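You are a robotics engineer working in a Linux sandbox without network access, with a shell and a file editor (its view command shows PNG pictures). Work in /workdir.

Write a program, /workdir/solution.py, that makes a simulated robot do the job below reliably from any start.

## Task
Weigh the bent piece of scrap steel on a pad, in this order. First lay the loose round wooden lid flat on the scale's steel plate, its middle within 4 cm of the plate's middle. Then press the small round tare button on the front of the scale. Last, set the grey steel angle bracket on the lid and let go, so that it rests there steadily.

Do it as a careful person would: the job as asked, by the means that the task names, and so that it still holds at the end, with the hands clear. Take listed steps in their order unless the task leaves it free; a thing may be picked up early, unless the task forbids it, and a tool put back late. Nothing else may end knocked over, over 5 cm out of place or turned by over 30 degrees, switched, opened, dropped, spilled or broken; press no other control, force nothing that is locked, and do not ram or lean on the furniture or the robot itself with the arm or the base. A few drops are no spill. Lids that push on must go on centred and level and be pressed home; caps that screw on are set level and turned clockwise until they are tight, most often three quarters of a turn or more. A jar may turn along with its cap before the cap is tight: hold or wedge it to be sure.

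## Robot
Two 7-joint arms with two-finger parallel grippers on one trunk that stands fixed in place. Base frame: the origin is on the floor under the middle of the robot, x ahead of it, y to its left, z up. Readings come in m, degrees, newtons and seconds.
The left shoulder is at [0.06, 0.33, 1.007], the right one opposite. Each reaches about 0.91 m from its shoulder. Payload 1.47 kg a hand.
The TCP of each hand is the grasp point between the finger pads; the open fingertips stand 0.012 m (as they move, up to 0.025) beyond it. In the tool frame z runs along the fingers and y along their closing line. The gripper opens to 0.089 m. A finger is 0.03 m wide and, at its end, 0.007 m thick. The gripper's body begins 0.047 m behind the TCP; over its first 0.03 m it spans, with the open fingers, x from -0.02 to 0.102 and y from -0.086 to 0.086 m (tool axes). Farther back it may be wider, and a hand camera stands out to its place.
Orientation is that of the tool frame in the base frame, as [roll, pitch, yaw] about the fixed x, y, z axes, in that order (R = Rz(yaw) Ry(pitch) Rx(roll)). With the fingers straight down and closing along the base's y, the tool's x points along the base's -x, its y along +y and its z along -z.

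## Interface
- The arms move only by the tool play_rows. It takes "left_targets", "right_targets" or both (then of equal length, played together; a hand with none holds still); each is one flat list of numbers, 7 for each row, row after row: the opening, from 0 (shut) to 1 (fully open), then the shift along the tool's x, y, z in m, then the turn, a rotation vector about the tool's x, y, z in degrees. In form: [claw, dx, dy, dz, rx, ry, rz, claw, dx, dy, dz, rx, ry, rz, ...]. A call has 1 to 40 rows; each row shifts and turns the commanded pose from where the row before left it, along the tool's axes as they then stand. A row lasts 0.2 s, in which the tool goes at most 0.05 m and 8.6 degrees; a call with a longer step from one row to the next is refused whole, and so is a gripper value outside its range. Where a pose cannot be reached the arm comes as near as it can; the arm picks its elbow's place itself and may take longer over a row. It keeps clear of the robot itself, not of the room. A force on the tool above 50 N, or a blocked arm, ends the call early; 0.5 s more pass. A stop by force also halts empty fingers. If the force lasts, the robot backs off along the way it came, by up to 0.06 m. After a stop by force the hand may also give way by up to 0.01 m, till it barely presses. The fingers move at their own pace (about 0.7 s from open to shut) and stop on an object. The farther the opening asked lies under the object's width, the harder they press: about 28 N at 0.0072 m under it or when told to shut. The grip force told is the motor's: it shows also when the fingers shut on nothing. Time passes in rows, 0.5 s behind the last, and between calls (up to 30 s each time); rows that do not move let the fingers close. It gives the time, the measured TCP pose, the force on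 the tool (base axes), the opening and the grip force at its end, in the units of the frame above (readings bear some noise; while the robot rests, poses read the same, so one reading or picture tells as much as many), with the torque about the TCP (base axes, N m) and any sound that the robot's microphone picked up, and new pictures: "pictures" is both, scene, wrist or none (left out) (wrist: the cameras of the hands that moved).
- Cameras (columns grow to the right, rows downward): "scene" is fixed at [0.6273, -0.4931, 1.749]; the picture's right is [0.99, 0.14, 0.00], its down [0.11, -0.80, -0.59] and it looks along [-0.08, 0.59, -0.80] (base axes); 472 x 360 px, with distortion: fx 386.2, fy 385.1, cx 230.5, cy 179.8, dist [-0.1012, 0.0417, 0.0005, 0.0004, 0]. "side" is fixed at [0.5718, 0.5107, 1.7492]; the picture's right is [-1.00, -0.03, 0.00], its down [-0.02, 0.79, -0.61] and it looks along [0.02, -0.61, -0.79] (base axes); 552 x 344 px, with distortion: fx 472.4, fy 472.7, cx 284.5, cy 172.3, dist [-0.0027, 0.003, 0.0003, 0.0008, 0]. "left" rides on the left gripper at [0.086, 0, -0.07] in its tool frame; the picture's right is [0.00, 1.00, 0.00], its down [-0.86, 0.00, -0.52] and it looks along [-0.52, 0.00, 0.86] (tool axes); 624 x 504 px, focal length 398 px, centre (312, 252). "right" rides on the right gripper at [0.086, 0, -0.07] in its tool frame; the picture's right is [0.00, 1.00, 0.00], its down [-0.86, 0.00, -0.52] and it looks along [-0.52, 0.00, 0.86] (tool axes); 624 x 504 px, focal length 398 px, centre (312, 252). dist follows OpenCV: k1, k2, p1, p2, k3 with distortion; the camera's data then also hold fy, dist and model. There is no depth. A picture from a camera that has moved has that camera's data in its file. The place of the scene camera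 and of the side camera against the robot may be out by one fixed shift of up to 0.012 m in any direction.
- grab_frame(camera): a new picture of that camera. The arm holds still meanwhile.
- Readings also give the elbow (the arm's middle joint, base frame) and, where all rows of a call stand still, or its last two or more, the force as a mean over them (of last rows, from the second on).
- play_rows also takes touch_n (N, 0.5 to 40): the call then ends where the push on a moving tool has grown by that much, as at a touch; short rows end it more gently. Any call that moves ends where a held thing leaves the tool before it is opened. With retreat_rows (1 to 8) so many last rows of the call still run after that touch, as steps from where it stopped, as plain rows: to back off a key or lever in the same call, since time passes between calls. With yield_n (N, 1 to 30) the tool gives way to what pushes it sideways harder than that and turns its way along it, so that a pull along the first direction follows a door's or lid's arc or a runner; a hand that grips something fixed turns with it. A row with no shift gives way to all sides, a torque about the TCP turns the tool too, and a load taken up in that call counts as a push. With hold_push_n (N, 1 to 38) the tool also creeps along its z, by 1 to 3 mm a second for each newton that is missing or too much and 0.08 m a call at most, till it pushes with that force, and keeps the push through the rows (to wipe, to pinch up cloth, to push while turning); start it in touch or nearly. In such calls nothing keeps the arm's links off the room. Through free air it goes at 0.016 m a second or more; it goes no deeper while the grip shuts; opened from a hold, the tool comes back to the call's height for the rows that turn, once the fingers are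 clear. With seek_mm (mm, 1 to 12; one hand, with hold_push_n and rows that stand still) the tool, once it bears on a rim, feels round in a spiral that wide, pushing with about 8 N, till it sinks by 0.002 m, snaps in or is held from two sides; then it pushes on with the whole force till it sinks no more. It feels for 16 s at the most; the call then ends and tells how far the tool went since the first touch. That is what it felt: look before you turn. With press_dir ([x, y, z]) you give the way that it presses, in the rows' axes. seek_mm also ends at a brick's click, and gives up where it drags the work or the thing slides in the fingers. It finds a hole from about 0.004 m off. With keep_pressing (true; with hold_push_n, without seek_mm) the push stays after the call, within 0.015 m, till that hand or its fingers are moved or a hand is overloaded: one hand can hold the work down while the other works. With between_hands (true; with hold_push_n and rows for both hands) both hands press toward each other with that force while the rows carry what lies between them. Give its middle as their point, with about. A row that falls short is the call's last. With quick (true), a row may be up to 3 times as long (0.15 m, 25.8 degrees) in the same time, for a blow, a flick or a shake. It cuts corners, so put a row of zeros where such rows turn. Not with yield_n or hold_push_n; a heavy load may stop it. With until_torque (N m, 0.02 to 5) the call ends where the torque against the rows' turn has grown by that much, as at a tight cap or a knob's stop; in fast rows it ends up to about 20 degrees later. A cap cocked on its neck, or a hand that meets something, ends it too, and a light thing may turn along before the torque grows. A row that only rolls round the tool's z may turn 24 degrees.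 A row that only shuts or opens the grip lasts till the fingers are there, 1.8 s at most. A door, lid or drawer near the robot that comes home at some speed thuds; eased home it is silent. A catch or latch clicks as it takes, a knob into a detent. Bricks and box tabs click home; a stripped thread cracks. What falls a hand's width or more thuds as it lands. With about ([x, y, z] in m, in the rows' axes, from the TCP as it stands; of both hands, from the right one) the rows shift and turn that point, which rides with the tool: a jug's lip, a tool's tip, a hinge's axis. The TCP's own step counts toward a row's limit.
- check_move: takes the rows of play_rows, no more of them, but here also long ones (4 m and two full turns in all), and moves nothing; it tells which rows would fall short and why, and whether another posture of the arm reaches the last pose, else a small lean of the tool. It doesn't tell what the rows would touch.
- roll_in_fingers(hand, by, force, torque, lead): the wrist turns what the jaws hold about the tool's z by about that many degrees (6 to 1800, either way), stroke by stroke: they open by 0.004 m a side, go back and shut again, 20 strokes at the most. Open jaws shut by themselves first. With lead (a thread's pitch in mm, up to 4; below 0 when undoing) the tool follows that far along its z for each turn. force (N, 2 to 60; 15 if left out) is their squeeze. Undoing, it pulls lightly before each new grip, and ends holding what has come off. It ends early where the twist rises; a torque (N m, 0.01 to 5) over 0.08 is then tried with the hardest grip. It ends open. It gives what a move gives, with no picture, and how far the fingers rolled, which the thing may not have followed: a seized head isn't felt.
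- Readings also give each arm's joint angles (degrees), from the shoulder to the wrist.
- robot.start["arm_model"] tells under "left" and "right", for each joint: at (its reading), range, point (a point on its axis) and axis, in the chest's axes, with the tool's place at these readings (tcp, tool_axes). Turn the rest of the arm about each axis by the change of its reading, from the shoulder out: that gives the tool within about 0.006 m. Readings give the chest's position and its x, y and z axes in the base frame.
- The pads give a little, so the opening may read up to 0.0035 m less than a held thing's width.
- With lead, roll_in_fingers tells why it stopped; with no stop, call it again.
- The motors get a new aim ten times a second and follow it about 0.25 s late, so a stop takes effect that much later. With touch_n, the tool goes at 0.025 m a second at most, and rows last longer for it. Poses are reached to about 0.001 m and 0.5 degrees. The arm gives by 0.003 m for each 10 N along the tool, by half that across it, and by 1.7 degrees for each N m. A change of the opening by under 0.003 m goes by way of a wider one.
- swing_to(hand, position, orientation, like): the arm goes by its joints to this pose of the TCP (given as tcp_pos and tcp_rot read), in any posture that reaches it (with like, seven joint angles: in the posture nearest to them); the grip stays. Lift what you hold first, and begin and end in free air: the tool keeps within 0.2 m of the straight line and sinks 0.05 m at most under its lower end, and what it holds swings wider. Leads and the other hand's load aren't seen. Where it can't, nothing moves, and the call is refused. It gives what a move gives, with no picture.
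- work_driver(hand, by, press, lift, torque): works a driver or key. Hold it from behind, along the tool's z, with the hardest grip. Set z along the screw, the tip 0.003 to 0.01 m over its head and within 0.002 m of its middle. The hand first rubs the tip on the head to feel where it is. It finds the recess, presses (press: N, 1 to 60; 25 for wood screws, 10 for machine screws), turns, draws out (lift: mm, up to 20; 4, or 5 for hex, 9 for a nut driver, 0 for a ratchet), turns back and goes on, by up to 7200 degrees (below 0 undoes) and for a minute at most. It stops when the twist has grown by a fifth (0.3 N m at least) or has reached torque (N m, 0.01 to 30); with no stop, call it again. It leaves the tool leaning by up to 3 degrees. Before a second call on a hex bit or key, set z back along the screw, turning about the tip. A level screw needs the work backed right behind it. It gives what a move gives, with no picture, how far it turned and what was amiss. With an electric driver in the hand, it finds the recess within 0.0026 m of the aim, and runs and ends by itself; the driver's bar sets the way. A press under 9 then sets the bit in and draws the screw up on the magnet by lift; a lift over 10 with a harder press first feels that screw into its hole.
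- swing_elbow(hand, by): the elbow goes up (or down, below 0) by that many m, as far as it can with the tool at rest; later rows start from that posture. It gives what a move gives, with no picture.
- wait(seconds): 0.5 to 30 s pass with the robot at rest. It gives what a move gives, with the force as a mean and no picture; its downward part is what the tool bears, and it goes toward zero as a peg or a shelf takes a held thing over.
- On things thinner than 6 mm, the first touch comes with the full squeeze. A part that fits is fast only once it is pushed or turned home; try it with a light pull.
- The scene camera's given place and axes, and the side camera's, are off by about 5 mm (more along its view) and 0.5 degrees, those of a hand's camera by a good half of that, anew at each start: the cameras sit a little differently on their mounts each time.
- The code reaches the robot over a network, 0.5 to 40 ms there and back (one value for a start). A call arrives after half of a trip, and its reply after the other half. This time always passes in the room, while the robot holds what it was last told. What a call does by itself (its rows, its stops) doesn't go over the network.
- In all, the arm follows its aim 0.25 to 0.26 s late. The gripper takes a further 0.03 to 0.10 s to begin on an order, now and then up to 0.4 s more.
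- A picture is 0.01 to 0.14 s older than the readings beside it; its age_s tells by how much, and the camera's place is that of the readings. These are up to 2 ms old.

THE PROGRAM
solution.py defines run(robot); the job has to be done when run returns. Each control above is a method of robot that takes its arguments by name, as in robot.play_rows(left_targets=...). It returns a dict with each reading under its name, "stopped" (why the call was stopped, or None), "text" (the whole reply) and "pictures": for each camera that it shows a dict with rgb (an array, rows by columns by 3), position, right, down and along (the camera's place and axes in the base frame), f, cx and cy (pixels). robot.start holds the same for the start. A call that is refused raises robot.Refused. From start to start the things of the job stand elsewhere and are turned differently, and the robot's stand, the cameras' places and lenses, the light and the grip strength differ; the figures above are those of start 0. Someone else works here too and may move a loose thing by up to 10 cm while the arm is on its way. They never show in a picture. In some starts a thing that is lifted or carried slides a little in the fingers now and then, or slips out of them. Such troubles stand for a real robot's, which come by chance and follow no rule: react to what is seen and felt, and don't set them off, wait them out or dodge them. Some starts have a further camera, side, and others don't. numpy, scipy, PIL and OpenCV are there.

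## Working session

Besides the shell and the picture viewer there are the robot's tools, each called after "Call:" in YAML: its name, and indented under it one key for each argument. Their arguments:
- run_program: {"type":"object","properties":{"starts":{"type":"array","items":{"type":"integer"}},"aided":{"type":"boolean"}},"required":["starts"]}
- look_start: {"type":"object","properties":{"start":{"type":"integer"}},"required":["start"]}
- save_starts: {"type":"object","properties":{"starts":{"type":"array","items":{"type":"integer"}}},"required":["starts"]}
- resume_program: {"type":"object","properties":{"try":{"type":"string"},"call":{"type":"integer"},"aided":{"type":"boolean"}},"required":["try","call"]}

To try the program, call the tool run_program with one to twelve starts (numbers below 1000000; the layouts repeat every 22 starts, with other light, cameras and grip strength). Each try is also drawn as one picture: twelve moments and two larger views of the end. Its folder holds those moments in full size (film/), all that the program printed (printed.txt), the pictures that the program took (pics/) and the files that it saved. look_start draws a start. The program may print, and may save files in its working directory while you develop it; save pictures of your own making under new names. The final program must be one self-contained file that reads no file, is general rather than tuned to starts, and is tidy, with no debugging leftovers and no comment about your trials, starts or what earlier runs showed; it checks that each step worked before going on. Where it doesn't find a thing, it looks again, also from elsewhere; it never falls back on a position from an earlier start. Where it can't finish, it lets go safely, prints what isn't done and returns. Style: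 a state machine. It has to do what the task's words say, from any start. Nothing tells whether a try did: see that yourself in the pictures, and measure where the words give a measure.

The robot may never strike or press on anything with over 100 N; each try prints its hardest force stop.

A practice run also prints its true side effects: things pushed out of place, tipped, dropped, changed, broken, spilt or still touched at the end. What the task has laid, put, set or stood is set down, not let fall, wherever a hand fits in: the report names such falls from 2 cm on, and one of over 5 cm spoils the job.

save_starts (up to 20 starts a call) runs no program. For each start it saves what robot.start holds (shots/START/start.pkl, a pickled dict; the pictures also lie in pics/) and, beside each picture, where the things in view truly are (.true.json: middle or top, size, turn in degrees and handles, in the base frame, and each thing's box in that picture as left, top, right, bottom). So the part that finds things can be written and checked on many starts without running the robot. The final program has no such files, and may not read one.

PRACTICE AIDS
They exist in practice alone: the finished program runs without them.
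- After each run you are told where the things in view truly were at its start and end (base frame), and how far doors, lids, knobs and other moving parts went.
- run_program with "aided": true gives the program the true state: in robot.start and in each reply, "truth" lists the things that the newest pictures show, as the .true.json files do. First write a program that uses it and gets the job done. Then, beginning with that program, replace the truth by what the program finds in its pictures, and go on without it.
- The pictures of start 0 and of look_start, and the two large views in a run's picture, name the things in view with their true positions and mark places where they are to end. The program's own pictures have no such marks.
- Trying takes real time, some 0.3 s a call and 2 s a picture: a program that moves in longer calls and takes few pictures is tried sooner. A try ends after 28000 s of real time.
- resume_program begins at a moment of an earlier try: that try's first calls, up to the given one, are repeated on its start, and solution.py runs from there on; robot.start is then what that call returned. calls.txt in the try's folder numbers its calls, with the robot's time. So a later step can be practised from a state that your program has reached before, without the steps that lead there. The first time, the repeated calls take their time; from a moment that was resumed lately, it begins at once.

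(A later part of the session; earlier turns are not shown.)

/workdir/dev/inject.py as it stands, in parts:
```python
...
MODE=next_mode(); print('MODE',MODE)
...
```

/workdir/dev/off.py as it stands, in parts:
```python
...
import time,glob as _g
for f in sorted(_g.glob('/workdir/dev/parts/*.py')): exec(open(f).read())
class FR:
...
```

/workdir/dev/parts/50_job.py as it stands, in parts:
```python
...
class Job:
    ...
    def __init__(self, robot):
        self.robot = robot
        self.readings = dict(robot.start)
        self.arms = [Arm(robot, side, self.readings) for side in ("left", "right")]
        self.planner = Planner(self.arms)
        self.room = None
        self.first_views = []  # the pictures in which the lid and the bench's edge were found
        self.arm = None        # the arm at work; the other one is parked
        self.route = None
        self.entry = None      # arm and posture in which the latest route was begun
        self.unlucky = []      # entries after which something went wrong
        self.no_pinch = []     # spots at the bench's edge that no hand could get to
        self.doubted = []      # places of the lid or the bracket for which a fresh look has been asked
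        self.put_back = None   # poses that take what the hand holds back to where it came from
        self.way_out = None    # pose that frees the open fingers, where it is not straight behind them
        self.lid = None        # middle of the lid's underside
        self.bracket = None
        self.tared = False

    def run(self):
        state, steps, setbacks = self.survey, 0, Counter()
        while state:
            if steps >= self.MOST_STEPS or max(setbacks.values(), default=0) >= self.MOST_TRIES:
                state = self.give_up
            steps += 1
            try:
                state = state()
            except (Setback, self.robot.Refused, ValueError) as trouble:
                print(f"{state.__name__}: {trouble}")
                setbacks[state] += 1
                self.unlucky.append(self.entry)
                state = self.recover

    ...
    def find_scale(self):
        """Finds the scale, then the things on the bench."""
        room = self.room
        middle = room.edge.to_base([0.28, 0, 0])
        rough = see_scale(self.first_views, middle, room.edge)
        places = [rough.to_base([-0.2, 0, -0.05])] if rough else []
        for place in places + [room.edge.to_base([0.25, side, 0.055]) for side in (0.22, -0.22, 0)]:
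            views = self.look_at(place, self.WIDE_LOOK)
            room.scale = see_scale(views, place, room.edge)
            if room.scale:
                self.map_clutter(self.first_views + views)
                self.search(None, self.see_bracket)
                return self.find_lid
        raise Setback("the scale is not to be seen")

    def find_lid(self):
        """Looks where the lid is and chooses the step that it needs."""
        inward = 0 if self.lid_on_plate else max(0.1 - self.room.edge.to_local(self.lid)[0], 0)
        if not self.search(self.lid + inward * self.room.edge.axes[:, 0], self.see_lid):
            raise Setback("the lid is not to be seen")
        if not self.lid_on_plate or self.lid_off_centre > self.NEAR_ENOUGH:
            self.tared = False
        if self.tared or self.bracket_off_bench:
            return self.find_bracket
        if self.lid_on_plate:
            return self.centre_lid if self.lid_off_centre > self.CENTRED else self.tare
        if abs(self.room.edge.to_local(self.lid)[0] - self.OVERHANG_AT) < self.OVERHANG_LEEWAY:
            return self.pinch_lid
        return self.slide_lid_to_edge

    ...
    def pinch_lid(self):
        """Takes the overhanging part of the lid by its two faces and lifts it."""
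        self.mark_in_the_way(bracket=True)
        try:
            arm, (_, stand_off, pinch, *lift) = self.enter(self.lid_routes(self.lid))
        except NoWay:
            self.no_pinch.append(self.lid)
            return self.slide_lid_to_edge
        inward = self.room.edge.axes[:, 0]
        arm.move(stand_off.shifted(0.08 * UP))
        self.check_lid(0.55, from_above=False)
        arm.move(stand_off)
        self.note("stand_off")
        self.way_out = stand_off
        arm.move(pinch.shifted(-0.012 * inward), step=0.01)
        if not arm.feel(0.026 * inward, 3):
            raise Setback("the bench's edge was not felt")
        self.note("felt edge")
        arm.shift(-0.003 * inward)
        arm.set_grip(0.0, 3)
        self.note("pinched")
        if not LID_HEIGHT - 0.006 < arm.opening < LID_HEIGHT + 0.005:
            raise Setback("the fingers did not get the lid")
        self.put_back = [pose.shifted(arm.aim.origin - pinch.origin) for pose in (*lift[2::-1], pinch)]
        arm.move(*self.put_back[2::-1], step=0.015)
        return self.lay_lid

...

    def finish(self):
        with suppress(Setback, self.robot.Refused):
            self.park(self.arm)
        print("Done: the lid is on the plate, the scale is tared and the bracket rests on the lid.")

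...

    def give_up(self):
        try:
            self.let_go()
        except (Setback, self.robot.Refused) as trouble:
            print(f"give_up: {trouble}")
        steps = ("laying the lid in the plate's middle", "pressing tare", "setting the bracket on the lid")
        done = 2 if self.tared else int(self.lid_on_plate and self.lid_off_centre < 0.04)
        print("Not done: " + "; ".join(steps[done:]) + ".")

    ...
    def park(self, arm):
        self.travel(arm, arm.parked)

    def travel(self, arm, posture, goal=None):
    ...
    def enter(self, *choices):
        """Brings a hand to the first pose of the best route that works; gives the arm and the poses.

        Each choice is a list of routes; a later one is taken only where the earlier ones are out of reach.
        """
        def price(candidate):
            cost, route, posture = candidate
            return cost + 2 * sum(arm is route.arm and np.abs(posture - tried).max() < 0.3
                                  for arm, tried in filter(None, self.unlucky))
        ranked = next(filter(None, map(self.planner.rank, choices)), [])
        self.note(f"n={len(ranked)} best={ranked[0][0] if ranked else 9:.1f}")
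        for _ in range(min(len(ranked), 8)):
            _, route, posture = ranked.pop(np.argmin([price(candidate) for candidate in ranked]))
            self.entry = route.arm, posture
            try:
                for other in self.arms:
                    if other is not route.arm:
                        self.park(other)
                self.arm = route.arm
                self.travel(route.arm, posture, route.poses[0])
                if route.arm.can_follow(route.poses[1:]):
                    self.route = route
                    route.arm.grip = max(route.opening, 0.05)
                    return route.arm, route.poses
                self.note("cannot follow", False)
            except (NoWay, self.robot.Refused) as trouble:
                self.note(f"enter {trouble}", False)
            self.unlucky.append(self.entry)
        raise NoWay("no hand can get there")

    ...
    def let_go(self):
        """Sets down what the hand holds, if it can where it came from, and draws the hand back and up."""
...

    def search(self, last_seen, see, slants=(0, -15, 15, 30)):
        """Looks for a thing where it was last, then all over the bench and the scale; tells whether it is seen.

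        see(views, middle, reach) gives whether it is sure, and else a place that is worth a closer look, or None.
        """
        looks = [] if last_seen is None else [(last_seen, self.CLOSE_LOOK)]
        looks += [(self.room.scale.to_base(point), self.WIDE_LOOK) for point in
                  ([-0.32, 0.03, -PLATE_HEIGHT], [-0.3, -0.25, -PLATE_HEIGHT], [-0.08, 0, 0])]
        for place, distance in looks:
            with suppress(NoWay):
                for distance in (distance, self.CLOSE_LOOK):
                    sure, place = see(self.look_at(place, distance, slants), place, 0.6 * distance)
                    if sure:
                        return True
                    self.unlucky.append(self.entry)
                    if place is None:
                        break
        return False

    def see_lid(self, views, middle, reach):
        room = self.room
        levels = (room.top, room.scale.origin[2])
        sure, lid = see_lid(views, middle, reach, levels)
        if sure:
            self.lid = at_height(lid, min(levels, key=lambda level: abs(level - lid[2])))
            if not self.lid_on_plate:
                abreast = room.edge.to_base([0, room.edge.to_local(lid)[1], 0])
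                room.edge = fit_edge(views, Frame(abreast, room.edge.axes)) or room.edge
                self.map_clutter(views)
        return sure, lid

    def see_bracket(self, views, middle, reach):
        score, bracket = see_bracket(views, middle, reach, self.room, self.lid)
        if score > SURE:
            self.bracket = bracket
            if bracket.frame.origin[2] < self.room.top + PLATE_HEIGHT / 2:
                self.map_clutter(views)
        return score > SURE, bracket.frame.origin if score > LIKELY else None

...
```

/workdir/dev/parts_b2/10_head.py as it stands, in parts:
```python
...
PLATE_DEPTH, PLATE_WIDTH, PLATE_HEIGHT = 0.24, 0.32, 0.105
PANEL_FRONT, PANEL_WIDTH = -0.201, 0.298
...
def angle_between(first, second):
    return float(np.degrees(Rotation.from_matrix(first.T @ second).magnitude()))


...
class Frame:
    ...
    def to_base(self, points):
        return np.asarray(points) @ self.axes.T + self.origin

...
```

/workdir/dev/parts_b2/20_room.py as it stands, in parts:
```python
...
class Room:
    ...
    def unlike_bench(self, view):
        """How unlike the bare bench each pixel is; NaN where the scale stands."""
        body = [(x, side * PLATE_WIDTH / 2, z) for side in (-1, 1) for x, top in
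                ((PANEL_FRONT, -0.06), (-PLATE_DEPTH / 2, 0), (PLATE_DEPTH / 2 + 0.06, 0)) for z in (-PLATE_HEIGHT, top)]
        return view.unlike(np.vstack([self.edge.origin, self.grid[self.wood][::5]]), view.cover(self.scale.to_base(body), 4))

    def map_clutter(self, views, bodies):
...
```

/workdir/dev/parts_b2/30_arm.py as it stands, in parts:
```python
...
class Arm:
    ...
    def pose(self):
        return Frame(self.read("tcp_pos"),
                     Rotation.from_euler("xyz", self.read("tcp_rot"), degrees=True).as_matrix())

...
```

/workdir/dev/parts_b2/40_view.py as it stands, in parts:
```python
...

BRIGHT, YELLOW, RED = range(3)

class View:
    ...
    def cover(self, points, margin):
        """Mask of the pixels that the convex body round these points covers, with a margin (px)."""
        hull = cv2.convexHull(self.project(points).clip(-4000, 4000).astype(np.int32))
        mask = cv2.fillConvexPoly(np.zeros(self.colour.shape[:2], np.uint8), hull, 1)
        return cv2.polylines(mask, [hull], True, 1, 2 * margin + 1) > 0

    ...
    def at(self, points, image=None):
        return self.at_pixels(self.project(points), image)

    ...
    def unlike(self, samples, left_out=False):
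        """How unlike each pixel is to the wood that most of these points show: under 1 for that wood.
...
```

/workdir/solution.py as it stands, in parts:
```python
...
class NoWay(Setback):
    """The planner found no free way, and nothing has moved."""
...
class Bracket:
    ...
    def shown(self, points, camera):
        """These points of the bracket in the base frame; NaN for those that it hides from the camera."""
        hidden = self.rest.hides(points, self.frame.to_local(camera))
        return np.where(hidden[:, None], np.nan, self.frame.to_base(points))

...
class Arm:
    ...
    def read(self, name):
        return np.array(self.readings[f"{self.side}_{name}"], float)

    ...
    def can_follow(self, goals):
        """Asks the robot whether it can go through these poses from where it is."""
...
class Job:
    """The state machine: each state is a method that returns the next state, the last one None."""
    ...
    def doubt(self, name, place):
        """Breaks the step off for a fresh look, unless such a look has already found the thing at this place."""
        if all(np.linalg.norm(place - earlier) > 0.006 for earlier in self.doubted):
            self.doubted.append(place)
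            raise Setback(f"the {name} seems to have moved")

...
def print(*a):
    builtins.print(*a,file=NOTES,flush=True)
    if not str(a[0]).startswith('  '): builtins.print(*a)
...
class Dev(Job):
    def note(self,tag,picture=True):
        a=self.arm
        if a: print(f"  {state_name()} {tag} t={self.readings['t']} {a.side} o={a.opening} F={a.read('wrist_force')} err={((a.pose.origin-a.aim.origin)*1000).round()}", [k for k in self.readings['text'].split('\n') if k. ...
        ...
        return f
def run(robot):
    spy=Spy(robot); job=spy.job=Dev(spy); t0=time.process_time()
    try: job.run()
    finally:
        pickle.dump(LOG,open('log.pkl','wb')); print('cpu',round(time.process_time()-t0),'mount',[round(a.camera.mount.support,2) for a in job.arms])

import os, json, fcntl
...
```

```bash
cd /workdir; cat runs/023_start315/notes.txt | cut -c1-200
```

```text
MODE {'aside': 0.12}
  survey/look_at/enter tilt=31 hd=-60 w=None t=12.8 left o=0.0888 F=[ 0.1 -0.4 -0.3] err=[-0. -1.  0.] 
  find_scale/look_at/enter/enter n=446 best=0.2 t=17.3 left o=0.0888 F=[-0.6  0.3 -0.3] err=[ 1.  0. -0.] 
  find_scale/look_at/enter tilt=31 hd=-29 w=None t=22.6 left o=0.0888 F=[-0.1 -0.4 -0.4] err=[-1. -2. -0.] 
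  find_scale/search/look_at/enter/enter n=388 best=0.2 t=27.9 left o=0.0888 F=[-0.2 -0.6  0. ] err=[ 0.  1. -0.] 
  find_scale/search/look_at/enter tilt=31 hd=-35 w=None t=32.8 left o=0.0888 F=[-0.7 -0.2  0.5] err=[ 0. -1.  0.] 
  find_scale/search/see_bracket BRK (np.True_, array([0.254 , 0.1668, 0.9004])) (-161, 0) true ([0.255, 0.166, 0.922], -162.0, 0) t=38.0 left o=0.0888 F=[ 0.3 -0.6  0.6] err=[-0.  1.  0.] 
  find_lid/search/look_at/enter/enter n=423 best=0.2 t=38.0 left o=0.0888 F=[ 0.3 -0.6  0.6] err=[-0.  1.  0.] 
  find_lid/search/look_at/enter tilt=31 hd=-20 w=None t=45.1 left o=0.0888 F=[-0.3 -0.5 -0.1] err=[-0. -0. -0.] 
  find_lid/search/see_lid LID (True, array([ 0.3093, -0.0987,  0.9   ])) true [0.31, -0.1, 0.913] tilt 0 edge 0.129 t=49.3 left o=0.0888 F=[ 0.4  0.  -0.1] err=[-0. -0. -0.] 
lane 0.25
  slide_lid_to_edge/slide_lid/slide_lid/enter/enter n=363 best=0.2 t=49.3 left o=0.0888 F=[ 0.4  0.  -0.1] err=[-0. -0. -0.] 
  slide_lid_to_edge/slide_lid/slide_lid/enter tilt=0 hd=0 w=None t=53.7 left o=0.0888 F=[0.5 0.5 0.1] err=[-0.  1. -1.] 
  slide_lid_to_edge/slide_lid/slide_lid/check_lid lid check 72 0.99 [-1. -0.  0.] t=54.8 left o=0.0888 F=[-0.4 -0.5 -0.2] err=[-0.  1. -0.] 
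  slide_lid_to_edge/slide_lid/slide_lid/check_lid lid check 54 1.00 [ 0. -0.  0.] t=57.6 left o=0.0501 F=[ 0.3 -0.3 -0.7] err=[-0.  0.  0.] 
  slide_lid_to_edge/slide_lid/slide_lid/check_lid lid check 43 0.95 [ 1. -0.  0.] t=64.0 left o=0.0197 F=[-0.3 -0.5  0.5] err=[0. 0. 0.] 
  slide_lid_to_edge/slide_lid/slide_lid on lid t=64.0 left o=0.0197 F=[-0.3 -0.5  0.5] err=[0. 0. 0.] 
  slide_lid_to_edge/slide_lid/slide_lid slid t=74.2 left o=0.0197 F=[ 0.   0.1 -0.6] err=[0. 0. 0.] 
  find_lid/search/look_at/enter/enter n=403 best=0.2 t=75.9 left o=0.0197 F=[-0.3  0.   0.1] err=[-1.  0. -0.] 
  find_lid/search/look_at/enter tilt=31 hd=-14 w=None t=78.2 left o=0.0197 F=[-0.3 -0.1  0.3] err=[-0.  0.  0.] 
  find_lid/search/see_lid LID (True, array([0.203 , 0.018 , 0.9013])) true [0.204, 0.018, 0.913] tilt 0 edge 0.0223 t=83.8 left o=0.0888 F=[ 0.3 -1.   0.3] err=[-0.  1. -1.] 
  pinch_lid/pinch_lid/enter/enter n=1 best=4.6 t=83.8 left o=0.0888 F=[ 0.3 -1.   0.3] err=[-0.  1. -1.] 
  pinch_lid/pinch_lid/enter/enter enter it found no way there; nothing moved t=89.7 right o=0.0888 F=[-0.3  0.2  0.1] err=[ 0. -0. -0.] 
  slide_lid_to_edge/slide_lid_to_edge/slide_lid/slide_lid/enter/enter n=445 best=0.4 t=89.7 right o=0.0888 F=[-0.3  0.2  0.1] err=[ 0. -0. -0.] 
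  slide_lid_to_edge/slide_lid_to_edge/slide_lid/slide_lid/enter tilt=0 hd=0 w=None t=125.4 right o=0.0888 F=[-0.1 -0.9  1.7] err=[-0. -1.  1.] 
  slide_lid_to_edge/slide_lid_to_edge/slide_lid/slide_lid/check_lid lid check 72 1.00 [-2.  1.  0.] t=126.5 right o=0.0888 F=[-0.7  0.2 -0.1] err=[ 0. -1.  0.] 
  slide_lid_to_edge/slide_lid_to_edge/slide_lid/slide_lid/check_lid lid check 55 1.00 [-1.  0.  0.] t=130.1 right o=0.0499 F=[-0.1  0.   0.4] err=[ 0.  0. -1.] 
  slide_lid_to_edge/slide_lid_to_edge/slide_lid/slide_lid/check_lid lid check 45 1.00 [-1.  1.  0.] t=136.6 right o=0.02 F=[-0.2 -0.3  0.2] err=[ 1.  1. -0.] 
  slide_lid_to_edge/slide_lid_to_edge/slide_lid/slide_lid on lid t=136.6 right o=0.02 F=[-0.2 -0.3  0.2] err=[ 1.  1. -0.] 
  slide_lid_to_edge/slide_lid_to_edge/slide_lid/slide_lid slid t=142.8 right o=0.02 F=[ 0.4 -0.6 -0.9] err=[0. 0. 0.] 
  find_lid/search/look_at/enter/enter n=420 best=0.2 t=144.5 right o=0.02 F=[ 0.1 -0.1  0.1] err=[-0. -0.  2.] 
  find_lid/search/look_at/enter tilt=31 hd=51 w=None t=146.7 right o=0.02 F=[-0.9 -0.8  0.8] err=[0. 1. 1.] 
  find_lid/search/see_lid LID (True, array([ 0.2027, -0.0586,  0.9009])) true [0.205, -0.06, 0.913] tilt 0 edge 0.0236 t=152.6 right o=0.0887 F=[-0.2 -0.4 -0.8] err=[0. 0. 0.] 
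  pinch_lid/pinch_lid/enter/enter n=7 best=2.5 t=152.6 right o=0.0887 F=[-0.2 -0.4 -0.8] err=[0. 0. 0.] 
  pinch_lid/pinch_lid/enter tilt=90 hd=10 w=None t=159.1 right o=0.0887 F=[-0.1 -0.5 -0.5] err=[-0.  0.  0.] 
  pinch_lid/pinch_lid/check_lid lid check 49 0.98 [-4. -1.  1.] t=162.1 right o=0.0496 F=[-0.3  0.   0.7] err=[ 1. -1. -1.] 
  pinch_lid/pinch_lid stand_off t=163.7 right o=0.0496 F=[-0.4 -0.3  0.9] err=[ 1.  1. -0.] 
  pinch_lid/pinch_lid felt edge t=167.6 right o=0.0496 F=[-0.5 -0.1 -0.1] err=[0. 0. 0.] 
  pinch_lid/pinch_lid pinched t=170.2 right o=0.0251 F=[-0.3  0.   0. ] err=[-0.  0.  0.] 
  lay_lid/lay_lid lifted t=174.2 right o=0.0251 F=[-0.6  0.4 -0.4] err=[-1.  0.  0.] 
  lay_lid/lay_lid over t=178.4 right o=0.0251 F=[-0.8  1.   0. ] err=[-1.  1.  0.] 
  lay_lid/lay_lid laid t=180.9 right o=0.0251 F=[0.2 0.1 0.3] err=[0. 0. 0.] 
  find_lid/search/look_at/enter/enter n=440 best=0.3 t=188.6 right o=0.0606 F=[-0.7  0.   0.3] err=[ 0. -1.  2.] 
  find_lid/search/look_at/enter tilt=31 hd=46 w=None t=190.9 right o=0.0606 F=[ 0.4 -0.5  0.5] err=[-0. -0. -0.] 
  find_lid/search/see_lid LID (True, array([0.5295, 0.1529, 1.0033])) true [0.531, 0.151, 1.018] tilt 0 edge 0.3505 t=196.4 right o=0.0885 F=[-0.4  0.7  0.3] err=[-1.  1.  1.] 
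  centre_lid/slide_lid/slide_lid/enter/enter n=285 best=0.4 t=196.4 right o=0.0885 F=[-0.4  0.7  0.3] err=[-1.  1.  1.] 
  centre_lid/slide_lid/slide_lid/enter tilt=25 hd=46 w=None t=199.8 right o=0.0885 F=[0.2 0.3 0.1] err=[ 1. -0.  0.] 
  centre_lid/slide_lid/slide_lid/check_lid lid check 72 1.00 [0. 0. 0.] t=200.8 right o=0.0885 F=[ 0.9 -0.6  0.1] err=[-0.  0.  0.] 
  centre_lid/slide_lid/slide_lid/check_lid lid check 40 1.00 [ 1. -1.  0.] t=203.9 right o=0.0504 F=[ 0.3 -0.7 -0.4] err=[ 0.  0. -0.] 
  centre_lid/slide_lid/slide_lid/check_lid lid check 30 1.00 [ 0. -1.  0.] t=210.5 right o=0.0196 F=[-0.8  0.   0.8] err=[-0.  1.  0.] 
  centre_lid/slide_lid/slide_lid on lid t=210.5 right o=0.0196 F=[-0.8  0.   0.8] err=[-0.  1.  0.] 
  centre_lid/slide_lid/slide_lid slid t=217.5 right o=0.0196 F=[ 0.3 -0.6  0.5] err=[0. 0. 0.] 
  find_lid/search/look_at/enter/enter n=363 best=0.2 t=219.4 right o=0.0196 F=[ 0.6 -0.4 -0.8] err=[-1. -1.  0.] 
  find_lid/search/look_at/enter tilt=31 hd=38 w=None t=221.5 right o=0.0196 F=[-1.   0.2  0.2] err=[ 1. -0. -0.] 
  find_lid/search/see_lid LID (True, array([0.6262, 0.1255, 1.0029])) true [0.627, 0.124, 1.018] tilt 0 edge 0.4473 t=227.3 right o=0.0881 F=[-0.7  0.2  0.4] err=[-1.  1. -0.] 
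  tare/enter/enter n=321 best=0.3 t=227.3 right o=0.0881 F=[-0.7  0.2  0.4] err=[-1.  1. -0.] 
  tare/enter tilt=31 hd=0 w=None t=230.2 right o=0.0881 F=[-0.1  0.2  0.3] err=[-0. -0. -0.] 
  tare pressed t=241.5 right o=0.0001 F=[ 0.8 -0.5  0.3] err=[0. 0. 0.] 
  find_bracket/search/look_at/enter/enter n=326 best=0.2 t=244.8 right o=0.0001 F=[-0.2  0.1 -0.1] err=[-1.  0. -0.] 
  find_bracket/search/look_at/enter tilt=31 hd=69 w=None t=247.5 right o=0.0001 F=[ 1.   0.4 -0.5] err=[0. 0. 0.] 
  find_bracket/search/see_bracket BRK (np.True_, array([0.2535, 0.1677, 0.9004])) (-161, 0) true ([0.255, 0.166, 0.922], -162.0, 0) t=253.3 right o=0.0888 F=[ 0.3  1.1 -0.9] err=[1. 0. 1.] 
  pick_bracket/pick_bracket/enter/enter n=657 best=0.1 t=253.3 right o=0.0888 F=[ 0.3  1.1 -0.9] err=[1. 0. 1.] 
  pick_bracket/pick_bracket/enter tilt=45 hd=109 w=0.002 t=271.8 right o=0.0888 F=[1.1 1.  0.5] err=[0. 1. 0.] 
  pick_bracket/pick_bracket/check_bracket bracket check 82 0.96 [-1. -1.  0.] -0.3 t=272.8 right o=0.0888 F=[-0.9 -0.7 -0.2] err=[0. 1. 0.] 
  pick_bracket/pick_bracket/check_bracket bracket check 61 0.98 [ 1. -1.  0.] -0.1 t=275.9 right o=0.0497 F=[-0.2  0.4  0.9] err=[ 1. -0.  1.] 
  pick_bracket/pick_bracket gripped t=285.5 right o=0.0024 F=[-0.8  0.3  0.8] err=[ 0. -0.  0.] 
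  set_bracket/set_bracket lifted t=288.0 right o=0.0024 F=[-0.2 -0.7 -1. ] err=[-0. -1.  1.] 
  set_bracket/set_bracket/check_lid lid check 47 0.98 [-0. -0.  0.] t=293.3 right o=0.0024 F=[-1.1 -0.4 -0.1] err=[ 0. -1. -0.] 
  set_bracket/set_bracket placed t=297.3 right o=0.0024 F=[ 0.2 -0.2  0.4] err=[0. 0. 0.] 
  find_bracket/search/look_at/enter/enter n=426 best=0.3 t=303.3 right o=0.0323 F=[0.6 0.2 0.2] err=[-1. -0.  0.] 
  find_bracket/search/look_at/enter/enter enter it found no way there; nothing moved t=303.3 right o=0.0323 F=[0.6 0.2 0.2] err=[-1. -0.  0.] 
  find_bracket/search/look_at/enter tilt=31 hd=-20 w=None t=310.6 left o=0.0888 F=[-0.1  0.3  0. ] err=[-0. -2. -1.] 
  find_bracket/search/see_bracket BRK (np.True_, array([0.6247, 0.126 , 1.0304])) (103, 0) true ([0.625, 0.125, 1.053], 104.0, 0) t=315.4 left o=0.0888 F=[ 0.2 -0.1  0.2] err=[ 0. -1.  0.] 
  check/check_bracket bracket check 82 1.00 [ 0. -1.  0.] 0.5 t=320.9 left o=0.0888 F=[ 0.7 -0.2 -0.6] err=[ 0. -1.  0.] 
  check/check_lid lid check 72 0.99 [ 1. -2.  0.] t=322.1 left o=0.0888 F=[-0.3  1.  -0.9] err=[ 0. -1.  0.] 
Done: the lid is on the plate, the scale is tared and the bracket rests on the lid.
cpu 87 mount [1.0, 1.0]
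```

View /workdir/runs/023_start315/film.png

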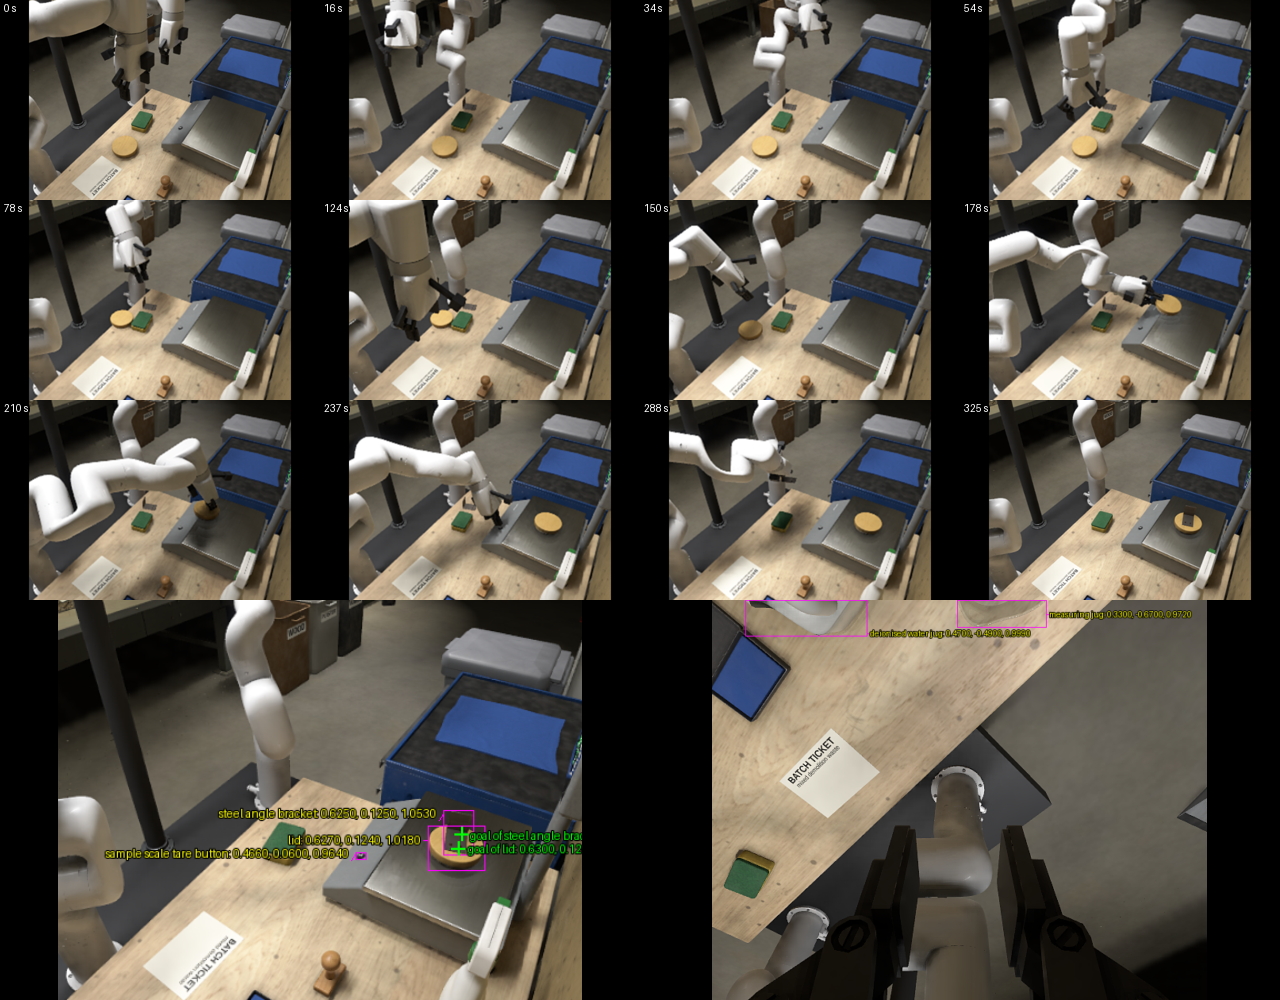

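```bash
cd /workdir/dev; cat >> inject.py <<'EOF'
    def check_lid(self,*a,**k):
        if MODE.get('alarm'): self.doubt('lid',self.lid)
        Job.check_lid(self,*a,**k)
    def check_bracket(self):
        if MODE.get('alarm'): self.doubt('bracket',self.bracket.frame.origin)
        Job.check_bracket(self)
EOF
cat parts/*.py wrap.py inject.py > ../solution.py
echo '[{"seat":[-0.34,-0.15]},{"alarm":1}]' > modes.json
```

```text
(no output)
```

Call:
run_program:
  starts: [222,229]
  aided: true

```text
start 222: the program ran to its end; ended at 416 s after 265 calls; force stops 0; side effects: none; picture: runs/024_start222/film.png
truly, at the start (base frame, m): lid middle [0.46, -0.15, 0.913], turned 90.0 degrees; sample scale pan top [0.78, 0.07, 1.005], turned -90.0 degrees; sample scale tare button middle [0.616, 0.01, 0.964], slid to -0.0 (shut 0.0, open 0.002); steel angle bracket middle [0.362, -0.044, 0.922], turned -103.0 degrees; batch ticket middle [0.45, -0.3, 0.9], turned -94.0 degrees; sponge middle [0.44, 0.0, 0.916]
truly, at the end (base frame, m): lid middle [0.783, 0.072, 1.018], turned 75.0 degrees; sample scale pan top [0.78, 0.07, 1.005], turned -90.0 degrees; sample scale tare button middle [0.616, 0.01, 0.964], slid to -0.0 (shut 0.0, open 0.002); steel angle bracket middle [0.784, 0.071, 1.053], turned -110.0 degrees; lid middle [0.62, -0.54, 1.09], turned -180.0 degrees
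truly, parts that move: sample scale tare button slides from 0 (shut) to 2 (open) mm: -0 at the start, -0 to 2 on the way, -0 at the end; spray bottle trigger turns from 0 (shut) to 20 (open) degrees: -0 at the start, -0 to -0 on the way, -0 at the end; left sample bench drawer slides from 0 (shut) to 415 (open) mm: 0 at the start, 0 to 0 on the way, 0 at the end
MODE {'alarm': 1}
slide_lid_to_edge: the lid seems to have moved
pinch_lid: the lid seems to have moved
centre_lid: the lid seems to have moved
pick_bracket: the bracket seems to have moved
set_bracket: the lid seems to have moved
check: the bracket seems to have moved
Done: the lid is on the plate, the scale is tared and the bracket rests on the lid.
cpu 89 mount [1.0, 1.0]

start 229: the program ran to its end; ended at 363 s after 222 calls; force stops 0; side effects: none; picture: runs/024_start229/film.png
truly, at the start (base frame, m): lid middle [0.56, -0.15, 0.913], turned 90.0 degrees; sample scale pan top [0.88, 0.07, 1.005], turned -90.0 degrees; sample scale tare button middle [0.716, 0.01, 0.964], slid to -0.0 (shut 0.0, open 0.002); steel angle bracket middle [0.624, 0.094, 0.922], turned 98.0 degrees; sponge middle [0.54, 0.0, 0.916]
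truly, at the end (base frame, m): lid middle [0.881, 0.069, 1.018], turned 86.0 degrees; sample scale pan top [0.88, 0.07, 1.005], turned -90.0 degrees; sample scale tare button middle [0.716, 0.01, 0.964], slid to -0.0 (shut 0.0, open 0.002); steel angle bracket middle [0.882, 0.068, 1.053], turned -133.0 degrees
truly, parts that move: sample scale tare button slides from 0 (shut) to 2 (open) mm: -0 at the start, -0 to 2 on the way, -0 at the end; spray bottle trigger turns from 0 (shut) to 20 (open) degrees: -0 at the start, -0 to -0 on the way, -0 at the end; left sample bench drawer slides from 0 (shut) to 415 (open) mm: 0 at the start, 0 to 0 on the way, 0 at the end
MODE {'seat': [-0.34, -0.15]}
Done: the lid is on the plate, the scale is tared and the bracket rests on the lid.
cpu 77 mount [1.0, 1.0]
```

```bash
cd /workdir; grep -n -E "bracket|BRK" runs/024_start229/notes.txt | cut -c1-210 | tail -32
```

```text
52:  pick_bracket/pick_bracket/check_bracket/check_bracket bracket check 82 1.00 [ 0. -1.  0.] -0.0 t=199.9 left o=0.0501 F=[-0.6  0.2 -0.5] err=[-2. -0.  1.] 
53:  pick_bracket/pick_bracket gripped t=209.1 left o=0.0023 F=[0.1 0.2 0.3] err=[-1.  0.  1.] 
54:  set_bracket/set_bracket lifted t=210.8 left o=0.0023 F=[-0.1  0.6 -0.4] err=[-0.  0.  1.] 
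55:  set_bracket/set_bracket/check_lid/check_lid lid check 0 0.00 [0. 0. 0.] t=215.3 left o=0.0023 F=[-0.6  0.  -1.1] err=[-1.  1.  1.] 
56:  set_bracket/set_bracket placed t=219.2 left o=0.0023 F=[0.  0.4 0.1] err=[0. 0. 0.] 
57:  find_bracket/search/look_at/enter/enter n=620 best=0.2 t=224.4 left o=0.0322 F=[ 0.  -0.1 -0.5] err=[-0. -1. -2.] 
58:  find_bracket/search/look_at/enter tilt=31 hd=-80 w=None t=226.3 left o=0.0322 F=[ 0.5  0.  -0.3] err=[-0. -1. -1.] 
59:  find_bracket/search/see_bracket BRK (np.True_, array([ 0.5423, -0.0834,  0.9003])) (24, 0) true ([0.541, -0.083, 0.922], 24.0, 0) t=231.9 left o=0.0885 F=[0.5 0.2 0.2] err=[0. 0. 0.] 
60:  pick_bracket/pick_bracket/enter/enter n=974 best=1.3 t=231.9 left o=0.0885 F=[0.5 0.2 0.2] err=[0. 0. 0.] 
61:  pick_bracket/pick_bracket/enter tilt=5 hd=114 w=0.002 t=253.8 right o=0.0886 F=[-1.5  0.3  0.8] err=[-0. -1.  1.] 
62:  pick_bracket/pick_bracket/check_bracket/check_bracket bracket check 82 0.82 [-2.  1.  0.] -0.2 t=254.9 right o=0.0886 F=[-0.8 -0.4 -0.2] err=[-0. -1.  1.] 
63:  pick_bracket/pick_bracket/check_bracket/check_bracket bracket check 82 0.98 [-0.  1.  0.] -0.5 t=258.6 right o=0.0498 F=[-1.   0.2  1. ] err=[ 0.  0. -1.] 
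64:  pick_bracket/pick_bracket gripped t=267.2 right o=0.0025 F=[ 1.  -0.7  0.3] err=[-1. -1.  1.] 
65:  set_bracket/set_bracket lifted t=268.9 right o=0.0025 F=[-0.2 -0.3 -1.5] err=[-1. -0.  2.] 
66:  set_bracket/set_bracket/check_lid/check_lid lid check 0 0.00 [0. 0. 0.] t=275.0 right o=0.0025 F=[-0.5  0.3 -0.9] err=[-0. -0.  1.] 
67:  set_bracket/set_bracket placed t=278.9 right o=0.0025 F=[-0.1 -0.7  0.4] err=[0. 0. 0.] 
68:  find_bracket/search/look_at/enter/enter n=545 best=0.1 t=284.8 right o=0.0324 F=[ 0.   0.  -0.3] err=[ 0. -2. -1.] 
69:  find_bracket/search/look_at/enter tilt=31 hd=-24 w=None t=286.9 right o=0.0324 F=[-0.4 -0.4  0.2] err=[ 0. -0.  1.] 
70:  find_bracket/search/see_bracket BRK (np.True_, array([ 0.5295, -0.1958,  0.9003])) (-98, 0) true ([0.529, -0.195, 0.923], -99.0, 0) t=292.4 right o=0.0888 F=[ 0.7  0.8 -0.1] err=[-1. -2.  1.] 
71:  pick_bracket/pick_bracket/enter/enter n=90 best=0.6 t=292.4 right o=0.0888 F=[ 0.7  0.8 -0.1] err=[-1. -2.  1.] 
72:  pick_bracket/pick_bracket/enter tilt=55 hd=-8 w=0.002 t=313.5 left o=0.0885 F=[-0.4  0.9  0. ] err=[-0. -0. -1.] 
73:  pick_bracket/pick_bracket/check_bracket/check_bracket bracket check 82 1.00 [-0. -1.  0.] -0.3 t=314.5 left o=0.0885 F=[-0.4 -0.1  0. ] err=[-0. -0.  0.] 
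74:  pick_bracket/pick_bracket/check_bracket/check_bracket bracket check 62 0.87 [ 0. -0.  0.] -1.9 t=317.5 left o=0.0502 F=[ 0.8 -0.1  0.2] err=[-1.  0.  0.] 
75:  pick_bracket/pick_bracket gripped t=326.3 left o=0.0026 F=[ 0.2 -0.2  0.4] err=[ 0. -0. -0.] 
76:  set_bracket/set_bracket lifted t=328.8 left o=0.0026 F=[-0.1 -0.9 -0.6] err=[ 1. -1. -1.] 
77:  set_bracket/set_bracket/check_lid/check_lid lid check 39 1.00 [-0. -0.  0.] t=333.7 left o=0.0026 F=[-0.4  0.  -1.3] err=[ 1. -0. -2.] 
78:  set_bracket/set_bracket placed t=337.6 left o=0.0026 F=[ 0.7  0.3 -0.2] err=[0. 0. 0.] 
79:  find_bracket/search/look_at/enter/enter n=112 best=0.4 t=343.3 left o=0.0319 F=[ 0.9 -1.1  0.3] err=[-1. -0. -0.] 
80:  find_bracket/search/look_at/enter tilt=51 hd=-18 w=None t=345.3 left o=0.0319 F=[0.1 0.  0.4] err=[-0.  0. -1.] 
81:  find_bracket/search/see_bracket BRK (np.True_, array([0.8834, 0.0684, 1.0303])) (-133, 0) true ([0.882, 0.068, 1.053], -133.0, 0) t=350.9 left o=0.0883 F=[ 0.1  0.1 -0.2] err=[-0.  1.  0.] 
82:  check/check_bracket/check_bracket bracket check 77 0.94 [-1. -0.  0.] -0.6 t=357.0 left o=0.0883 F=[-0.4  0.5  0. ] err=[-0.  1.  0.] 
84:Done: the lid is on the plate, the scale is tared and the bracket rests on the lid.
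```

```bash
cd /workdir/dev; python3 - <<'EOF'
p='parts/50_job.py'; s=open(p).read()
old=s[s.index("            try:\n                for other in self.arms:"):s.index("            self.unlucky.append(self.entry)\n        raise NoWay(\"no hand")]
new='''            with suppress(NoWay, self.robot.Refused):
                for other in self.arms:
                    if other is not route.arm:
                        self.park(other)
                self.arm = route.arm
                self.travel(route.arm, posture, route.poses[0])
                if route.arm.can_follow(route.poses[1:]):
                    self.route = route
                    route.arm.grip = max(route.opening, 0.05)
                    return route.arm, route.poses
'''
s=s.replace(old,new)
open(p,'w').write(s)
EOF
cat > build.py <<'EOF'
import glob,re,ast,sys
s=''.join(open(f).read() for f in sorted(glob.glob('/workdir/dev/parts/*.py')))
s=''.join(l for l in s.splitlines(True) if 'self.note(' not in l)
s=s.rstrip('\n')+'\n\n\ndef run(robot):\n    Job(robot).run()\n'
s=re.sub(r'\n{2,}(# -{20,})',r'\n\n\n\1',s)
t=ast.parse(s)
open('/workdir/solution.py','w').write(s)
for i,l in enumerate(s.splitlines(),1):
    if len(l)>120 or l!=l.rstrip(): print('LONG',i,len(l),l.strip()[:150])
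words=re.findall(r'[A-Za-z_]\w*',s)
from collections import Counter
c=Counter(words)
names=set()
for n in ast.walk(t):
    if isinstance(n,(ast.FunctionDef,ast.ClassDef)): names.add(n.name)
    elif isinstance(n,ast.Name) and isinstance(n.ctx,ast.Store): names.add(n.id)
    elif isinstance(n,ast.Attribute) and isinstance(n.ctx,ast.Store): names.add(n.attr)
    elif isinstance(n,ast.alias): names.add((n.asname or n.name))
    elif isinstance(n,ast.arg): names.add(n.arg)
print('once:',[n for n in names if c[n]==1])
for f in ast.walk(t):
    if isinstance(f,ast.FunctionDef):
        st={n.id for n in ast.walk(f) if isinstance(n,ast.Name) and isinstance(n.ctx,ast.Store)}|{a.arg for a in f.args.args}
        ld={n.id for n in ast.walk(f) if isinstance(n,ast.Name) and isinstance(n.ctx,ast.Load)}
        u=st-ld-{'_','self'}
        if u: print('unused in',f.name,u)
print(len(s.splitlines()),'lines')
EOF
python3 build.py; grep -n "optimize" ../solution.py
```

```text
LONG 235 121 ((PANEL_FRONT, -0.06), (-PLATE_DEPTH / 2, 0), (PLATE_DEPTH / 2 + 0.06, 0)) for z in (-PLATE_HEIGHT, top)]
LONG 236 125 return view.unlike(np.vstack([self.edge.origin, self.grid[self.wood][::5]]), view.cover(self.scale.to_base(body), 4))
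LONG 441 122 if np.linalg.norm(self.pose.origin - self.aim.origin) > 0.006 or angle_between(self.pose.axes, self.aim.axes) > 3:
LONG 701 124 tensor = np.dstack([np.sum(part, 2) for part in (right ** 2 - down ** 2, 2 * right * down, right ** 2 + down ** 2)])
LONG 1015 123 faces = [view.at(bracket.shown(bracket.rest.faces, view.position)[None], colour) for view, colour in zip(views, steel)]
once: ['optimize', 'RED']
1556 lines
14:from scipy import ndimage, optimize
```

```bash
cd /workdir/dev; python3 - <<'EOF'
def sub(p,a,b,n=1):
    p='parts/'+p if not p.startswith('wrap') else p
    s=open(p).read(); assert s.count(a)>=1,(p,a); assert n is None or s.count(a)==n,(p,a,s.count(a)); open(p,'w').write(s.replace(a,b))
sub('10_head.py','from scipy import ndimage, optimize','from scipy import ndimage')
sub('40_view.py','BRIGHT, YELLOW, RED = range(3)','BRIGHT, YELLOW = 0, 1   # channels of a view')
sub('20_room.py','''        body = [(x, side * PLATE_WIDTH / 2, z) for side in (-1, 1) for x, top in
                ((PANEL_FRONT, -0.06), (-PLATE_DEPTH / 2, 0), (PLATE_DEPTH / 2 + 0.06, 0)) for z in (-PLATE_HEIGHT, top)]
        return view.unlike(np.vstack([self.edge.origin, self.grid[self.wood][::5]]), view.cover(self.scale.to_base(body), 4))
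''','''        profile = (PANEL_FRONT, -0.06), (-PLATE_DEPTH / 2, 0), (PLATE_DEPTH / 2 + 0.06, 0)
        body = [(x, side * PLATE_WIDTH / 2, z) for side in (-1, 1) for x, top in profile for z in (-PLATE_HEIGHT, top)]
        samples = np.vstack([self.edge.origin, self.grid[self.wood][::5]])
        return view.unlike(samples, view.cover(self.scale.to_base(body), 4))
''')
sub('30_arm.py','''        if np.linalg.norm(self.pose.origin - self.aim.origin) > 0.006 or angle_between(self.pose.axes, self.aim.axes) > 3:
            self.aim = self.pose
''','''        pose = self.pose
        if np.linalg.norm(pose.origin - self.aim.origin) > 0.006 or angle_between(pose.axes, self.aim.axes) > 3:
            self.aim = pose
''')
sub('40_view.py','''        tensor = np.dstack([np.sum(part, 2) for part in (right ** 2 - down ** 2, 2 * right * down, right ** 2 + down ** 2)])
        tensor = cv2.GaussianBlur(tensor, (0, 0), 2.5)
''','''        parts = right ** 2 - down ** 2, 2 * right * down, right ** 2 + down ** 2
        tensor = cv2.GaussianBlur(np.dstack([np.sum(part, 2) for part in parts]), (0, 0), 2.5)
''')
sub('46_steel.py','''    faces = [view.at(bracket.shown(bracket.rest.faces, view.position)[None], colour) for view, colour in zip(views, steel)]
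''','''    faces = [view.at(bracket.shown(bracket.rest.faces, view.position)[None], colour)
             for view, colour in zip(views, steel)]
''')
sub('50_job.py','self.see_lid','self.spot_lid',None); sub('50_job.py','self.see_bracket','self.spot_bracket',None)
sub('50_job.py','def see_lid(self','def spot_lid(self'); sub('50_job.py','def see_bracket(self','def spot_bracket(self')
sub('50_job.py','''    def search(self, last_seen, see, slants''','''    def search(self, last_seen, spot, slants''')
sub('50_job.py','''        see(views, middle, reach) gives''','''        spot(views, middle, reach) gives''')
sub('50_job.py','''sure, place = see(self.look_at''','''sure, place = spot(self.look_at''')
sub('wrap.py','see_lid','spot_lid',None); sub('wrap.py','see_bracket','spot_bracket',None)
sub('50_job.py','''        self.robot = robot
        self.readings = dict(robot.start)
''','''        self.robot = robot
        self.troubles = Setback, robot.Refused, ValueError   # the last from a fit that breaks down
        self.readings = dict(robot.start)
''')
sub('50_job.py','except (Setback, self.robot.Refused, ValueError) as trouble:','except self.troubles as trouble:')
sub('50_job.py','''    def finish(self):
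        with suppress(Setback, self.robot.Refused):''','''    def finish(self):
        """Takes the hand well clear."""
        with suppress(*self.troubles):''')
sub('50_job.py','''    def give_up(self):
        try:
            self.let_go()
        except (Setback, self.robot.Refused) as trouble:''','''    def give_up(self):
        """Lets go safely and tells what is not done."""
        try:
            self.let_go()
        except self.troubles as trouble:''')
EOF
python3 build.py; sed -n '/^class Job/,/# ---- what is known/p' ../solution.py | head -60
```

```text
once: []
1562 lines
class Job:
    """The state machine: each state is a method that returns the next state, the last one None."""

    MOST_STEPS, MOST_TRIES = 120, 7               # states run in all; setbacks in any one state
    OVERHANG_AT, OVERHANG_LEEWAY = 0.023, 0.005   # the lid's middle, inside the bench's edge
    LAID_AT, LAID_TILT = 0.024, 10.0              # the lid's middle, inside the plate's edge
    PINCH_OPENING, SLIDE_OPENING = 0.05, 0.02
    CLOSE_LOOK, WIDE_LOOK = 0.32, 0.42            # from the camera to what it looks at
    CENTRED, NEAR_ENOUGH = 0.018, 0.03            # the lid's middle, from the plate's

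    def __init__(self, robot):
        self.robot = robot
        self.troubles = Setback, robot.Refused, ValueError   # the last from a fit that breaks down
        self.readings = dict(robot.start)
        self.arms = [Arm(robot, side, self.readings) for side in ("left", "right")]
        self.planner = Planner(self.arms)
        self.room = None
        self.first_views = []  # the pictures in which the lid and the bench's edge were found
        self.arm = None        # the arm at work; the other one is parked
        self.route = None
        self.entry = None      # arm and posture in which the latest route was begun
        self.unlucky = []      # entries after which something went wrong
        self.no_pinch = []     # spots at the bench's edge that no hand could get to
        self.doubted = []      # places of the lid or the bracket for which a fresh look has been asked
        self.put_back = None   # poses that take what the hand holds back to where it came from
        self.way_out = None    # pose that frees the open fingers, where it is not straight behind them
        self.lid = None        # middle of the lid's underside
        self.bracket = None
        self.tared = False

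    def run(self):
        state, steps, setbacks = self.survey, 0, Counter()
        while state:
            if steps >= self.MOST_STEPS or max(setbacks.values(), default=0) >= self.MOST_TRIES:
                state = self.give_up
            steps += 1
            try:
                state = state()
            except self.troubles as trouble:
                print(f"{state.__name__}: {trouble}")
                setbacks[state] += 1
                self.unlucky.append(self.entry)
                state = self.recover

    # ---- states

    def survey(self):
        """Finds the lid, and from it the height of the bench and its edge."""
        fixed = [name for name in ("scene", "side") if name in self.robot.start["pictures"]]
        views = [arm.picture() for arm in self.arms]
        views += [View(self.robot.grab_frame(camera=name)["pictures"][name]) for name in fixed]
        middle = np.mean([arm.shoulder for arm in self.arms], 0) + [0.5, 0, -0.1]
        levels = middle[2] + np.arange(-0.2, 0.201, 0.025)
        places = lid_candidates(views, middle, 0.55, levels, 0.006)[:1]
        for place in places + [middle + [0, side, 0] for side in (-0.2, 0.2)]:
            views = self.look_at(at_height(place, max(place[2], middle[2])), 0.46, (0, -15, -30))
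            sure, self.lid = see_lid(views, place, 0.3, levels)
            edge = sure and see_edge(views, self.lid)
            if edge:
                self.room = self.planner.room = Room(edge)
```

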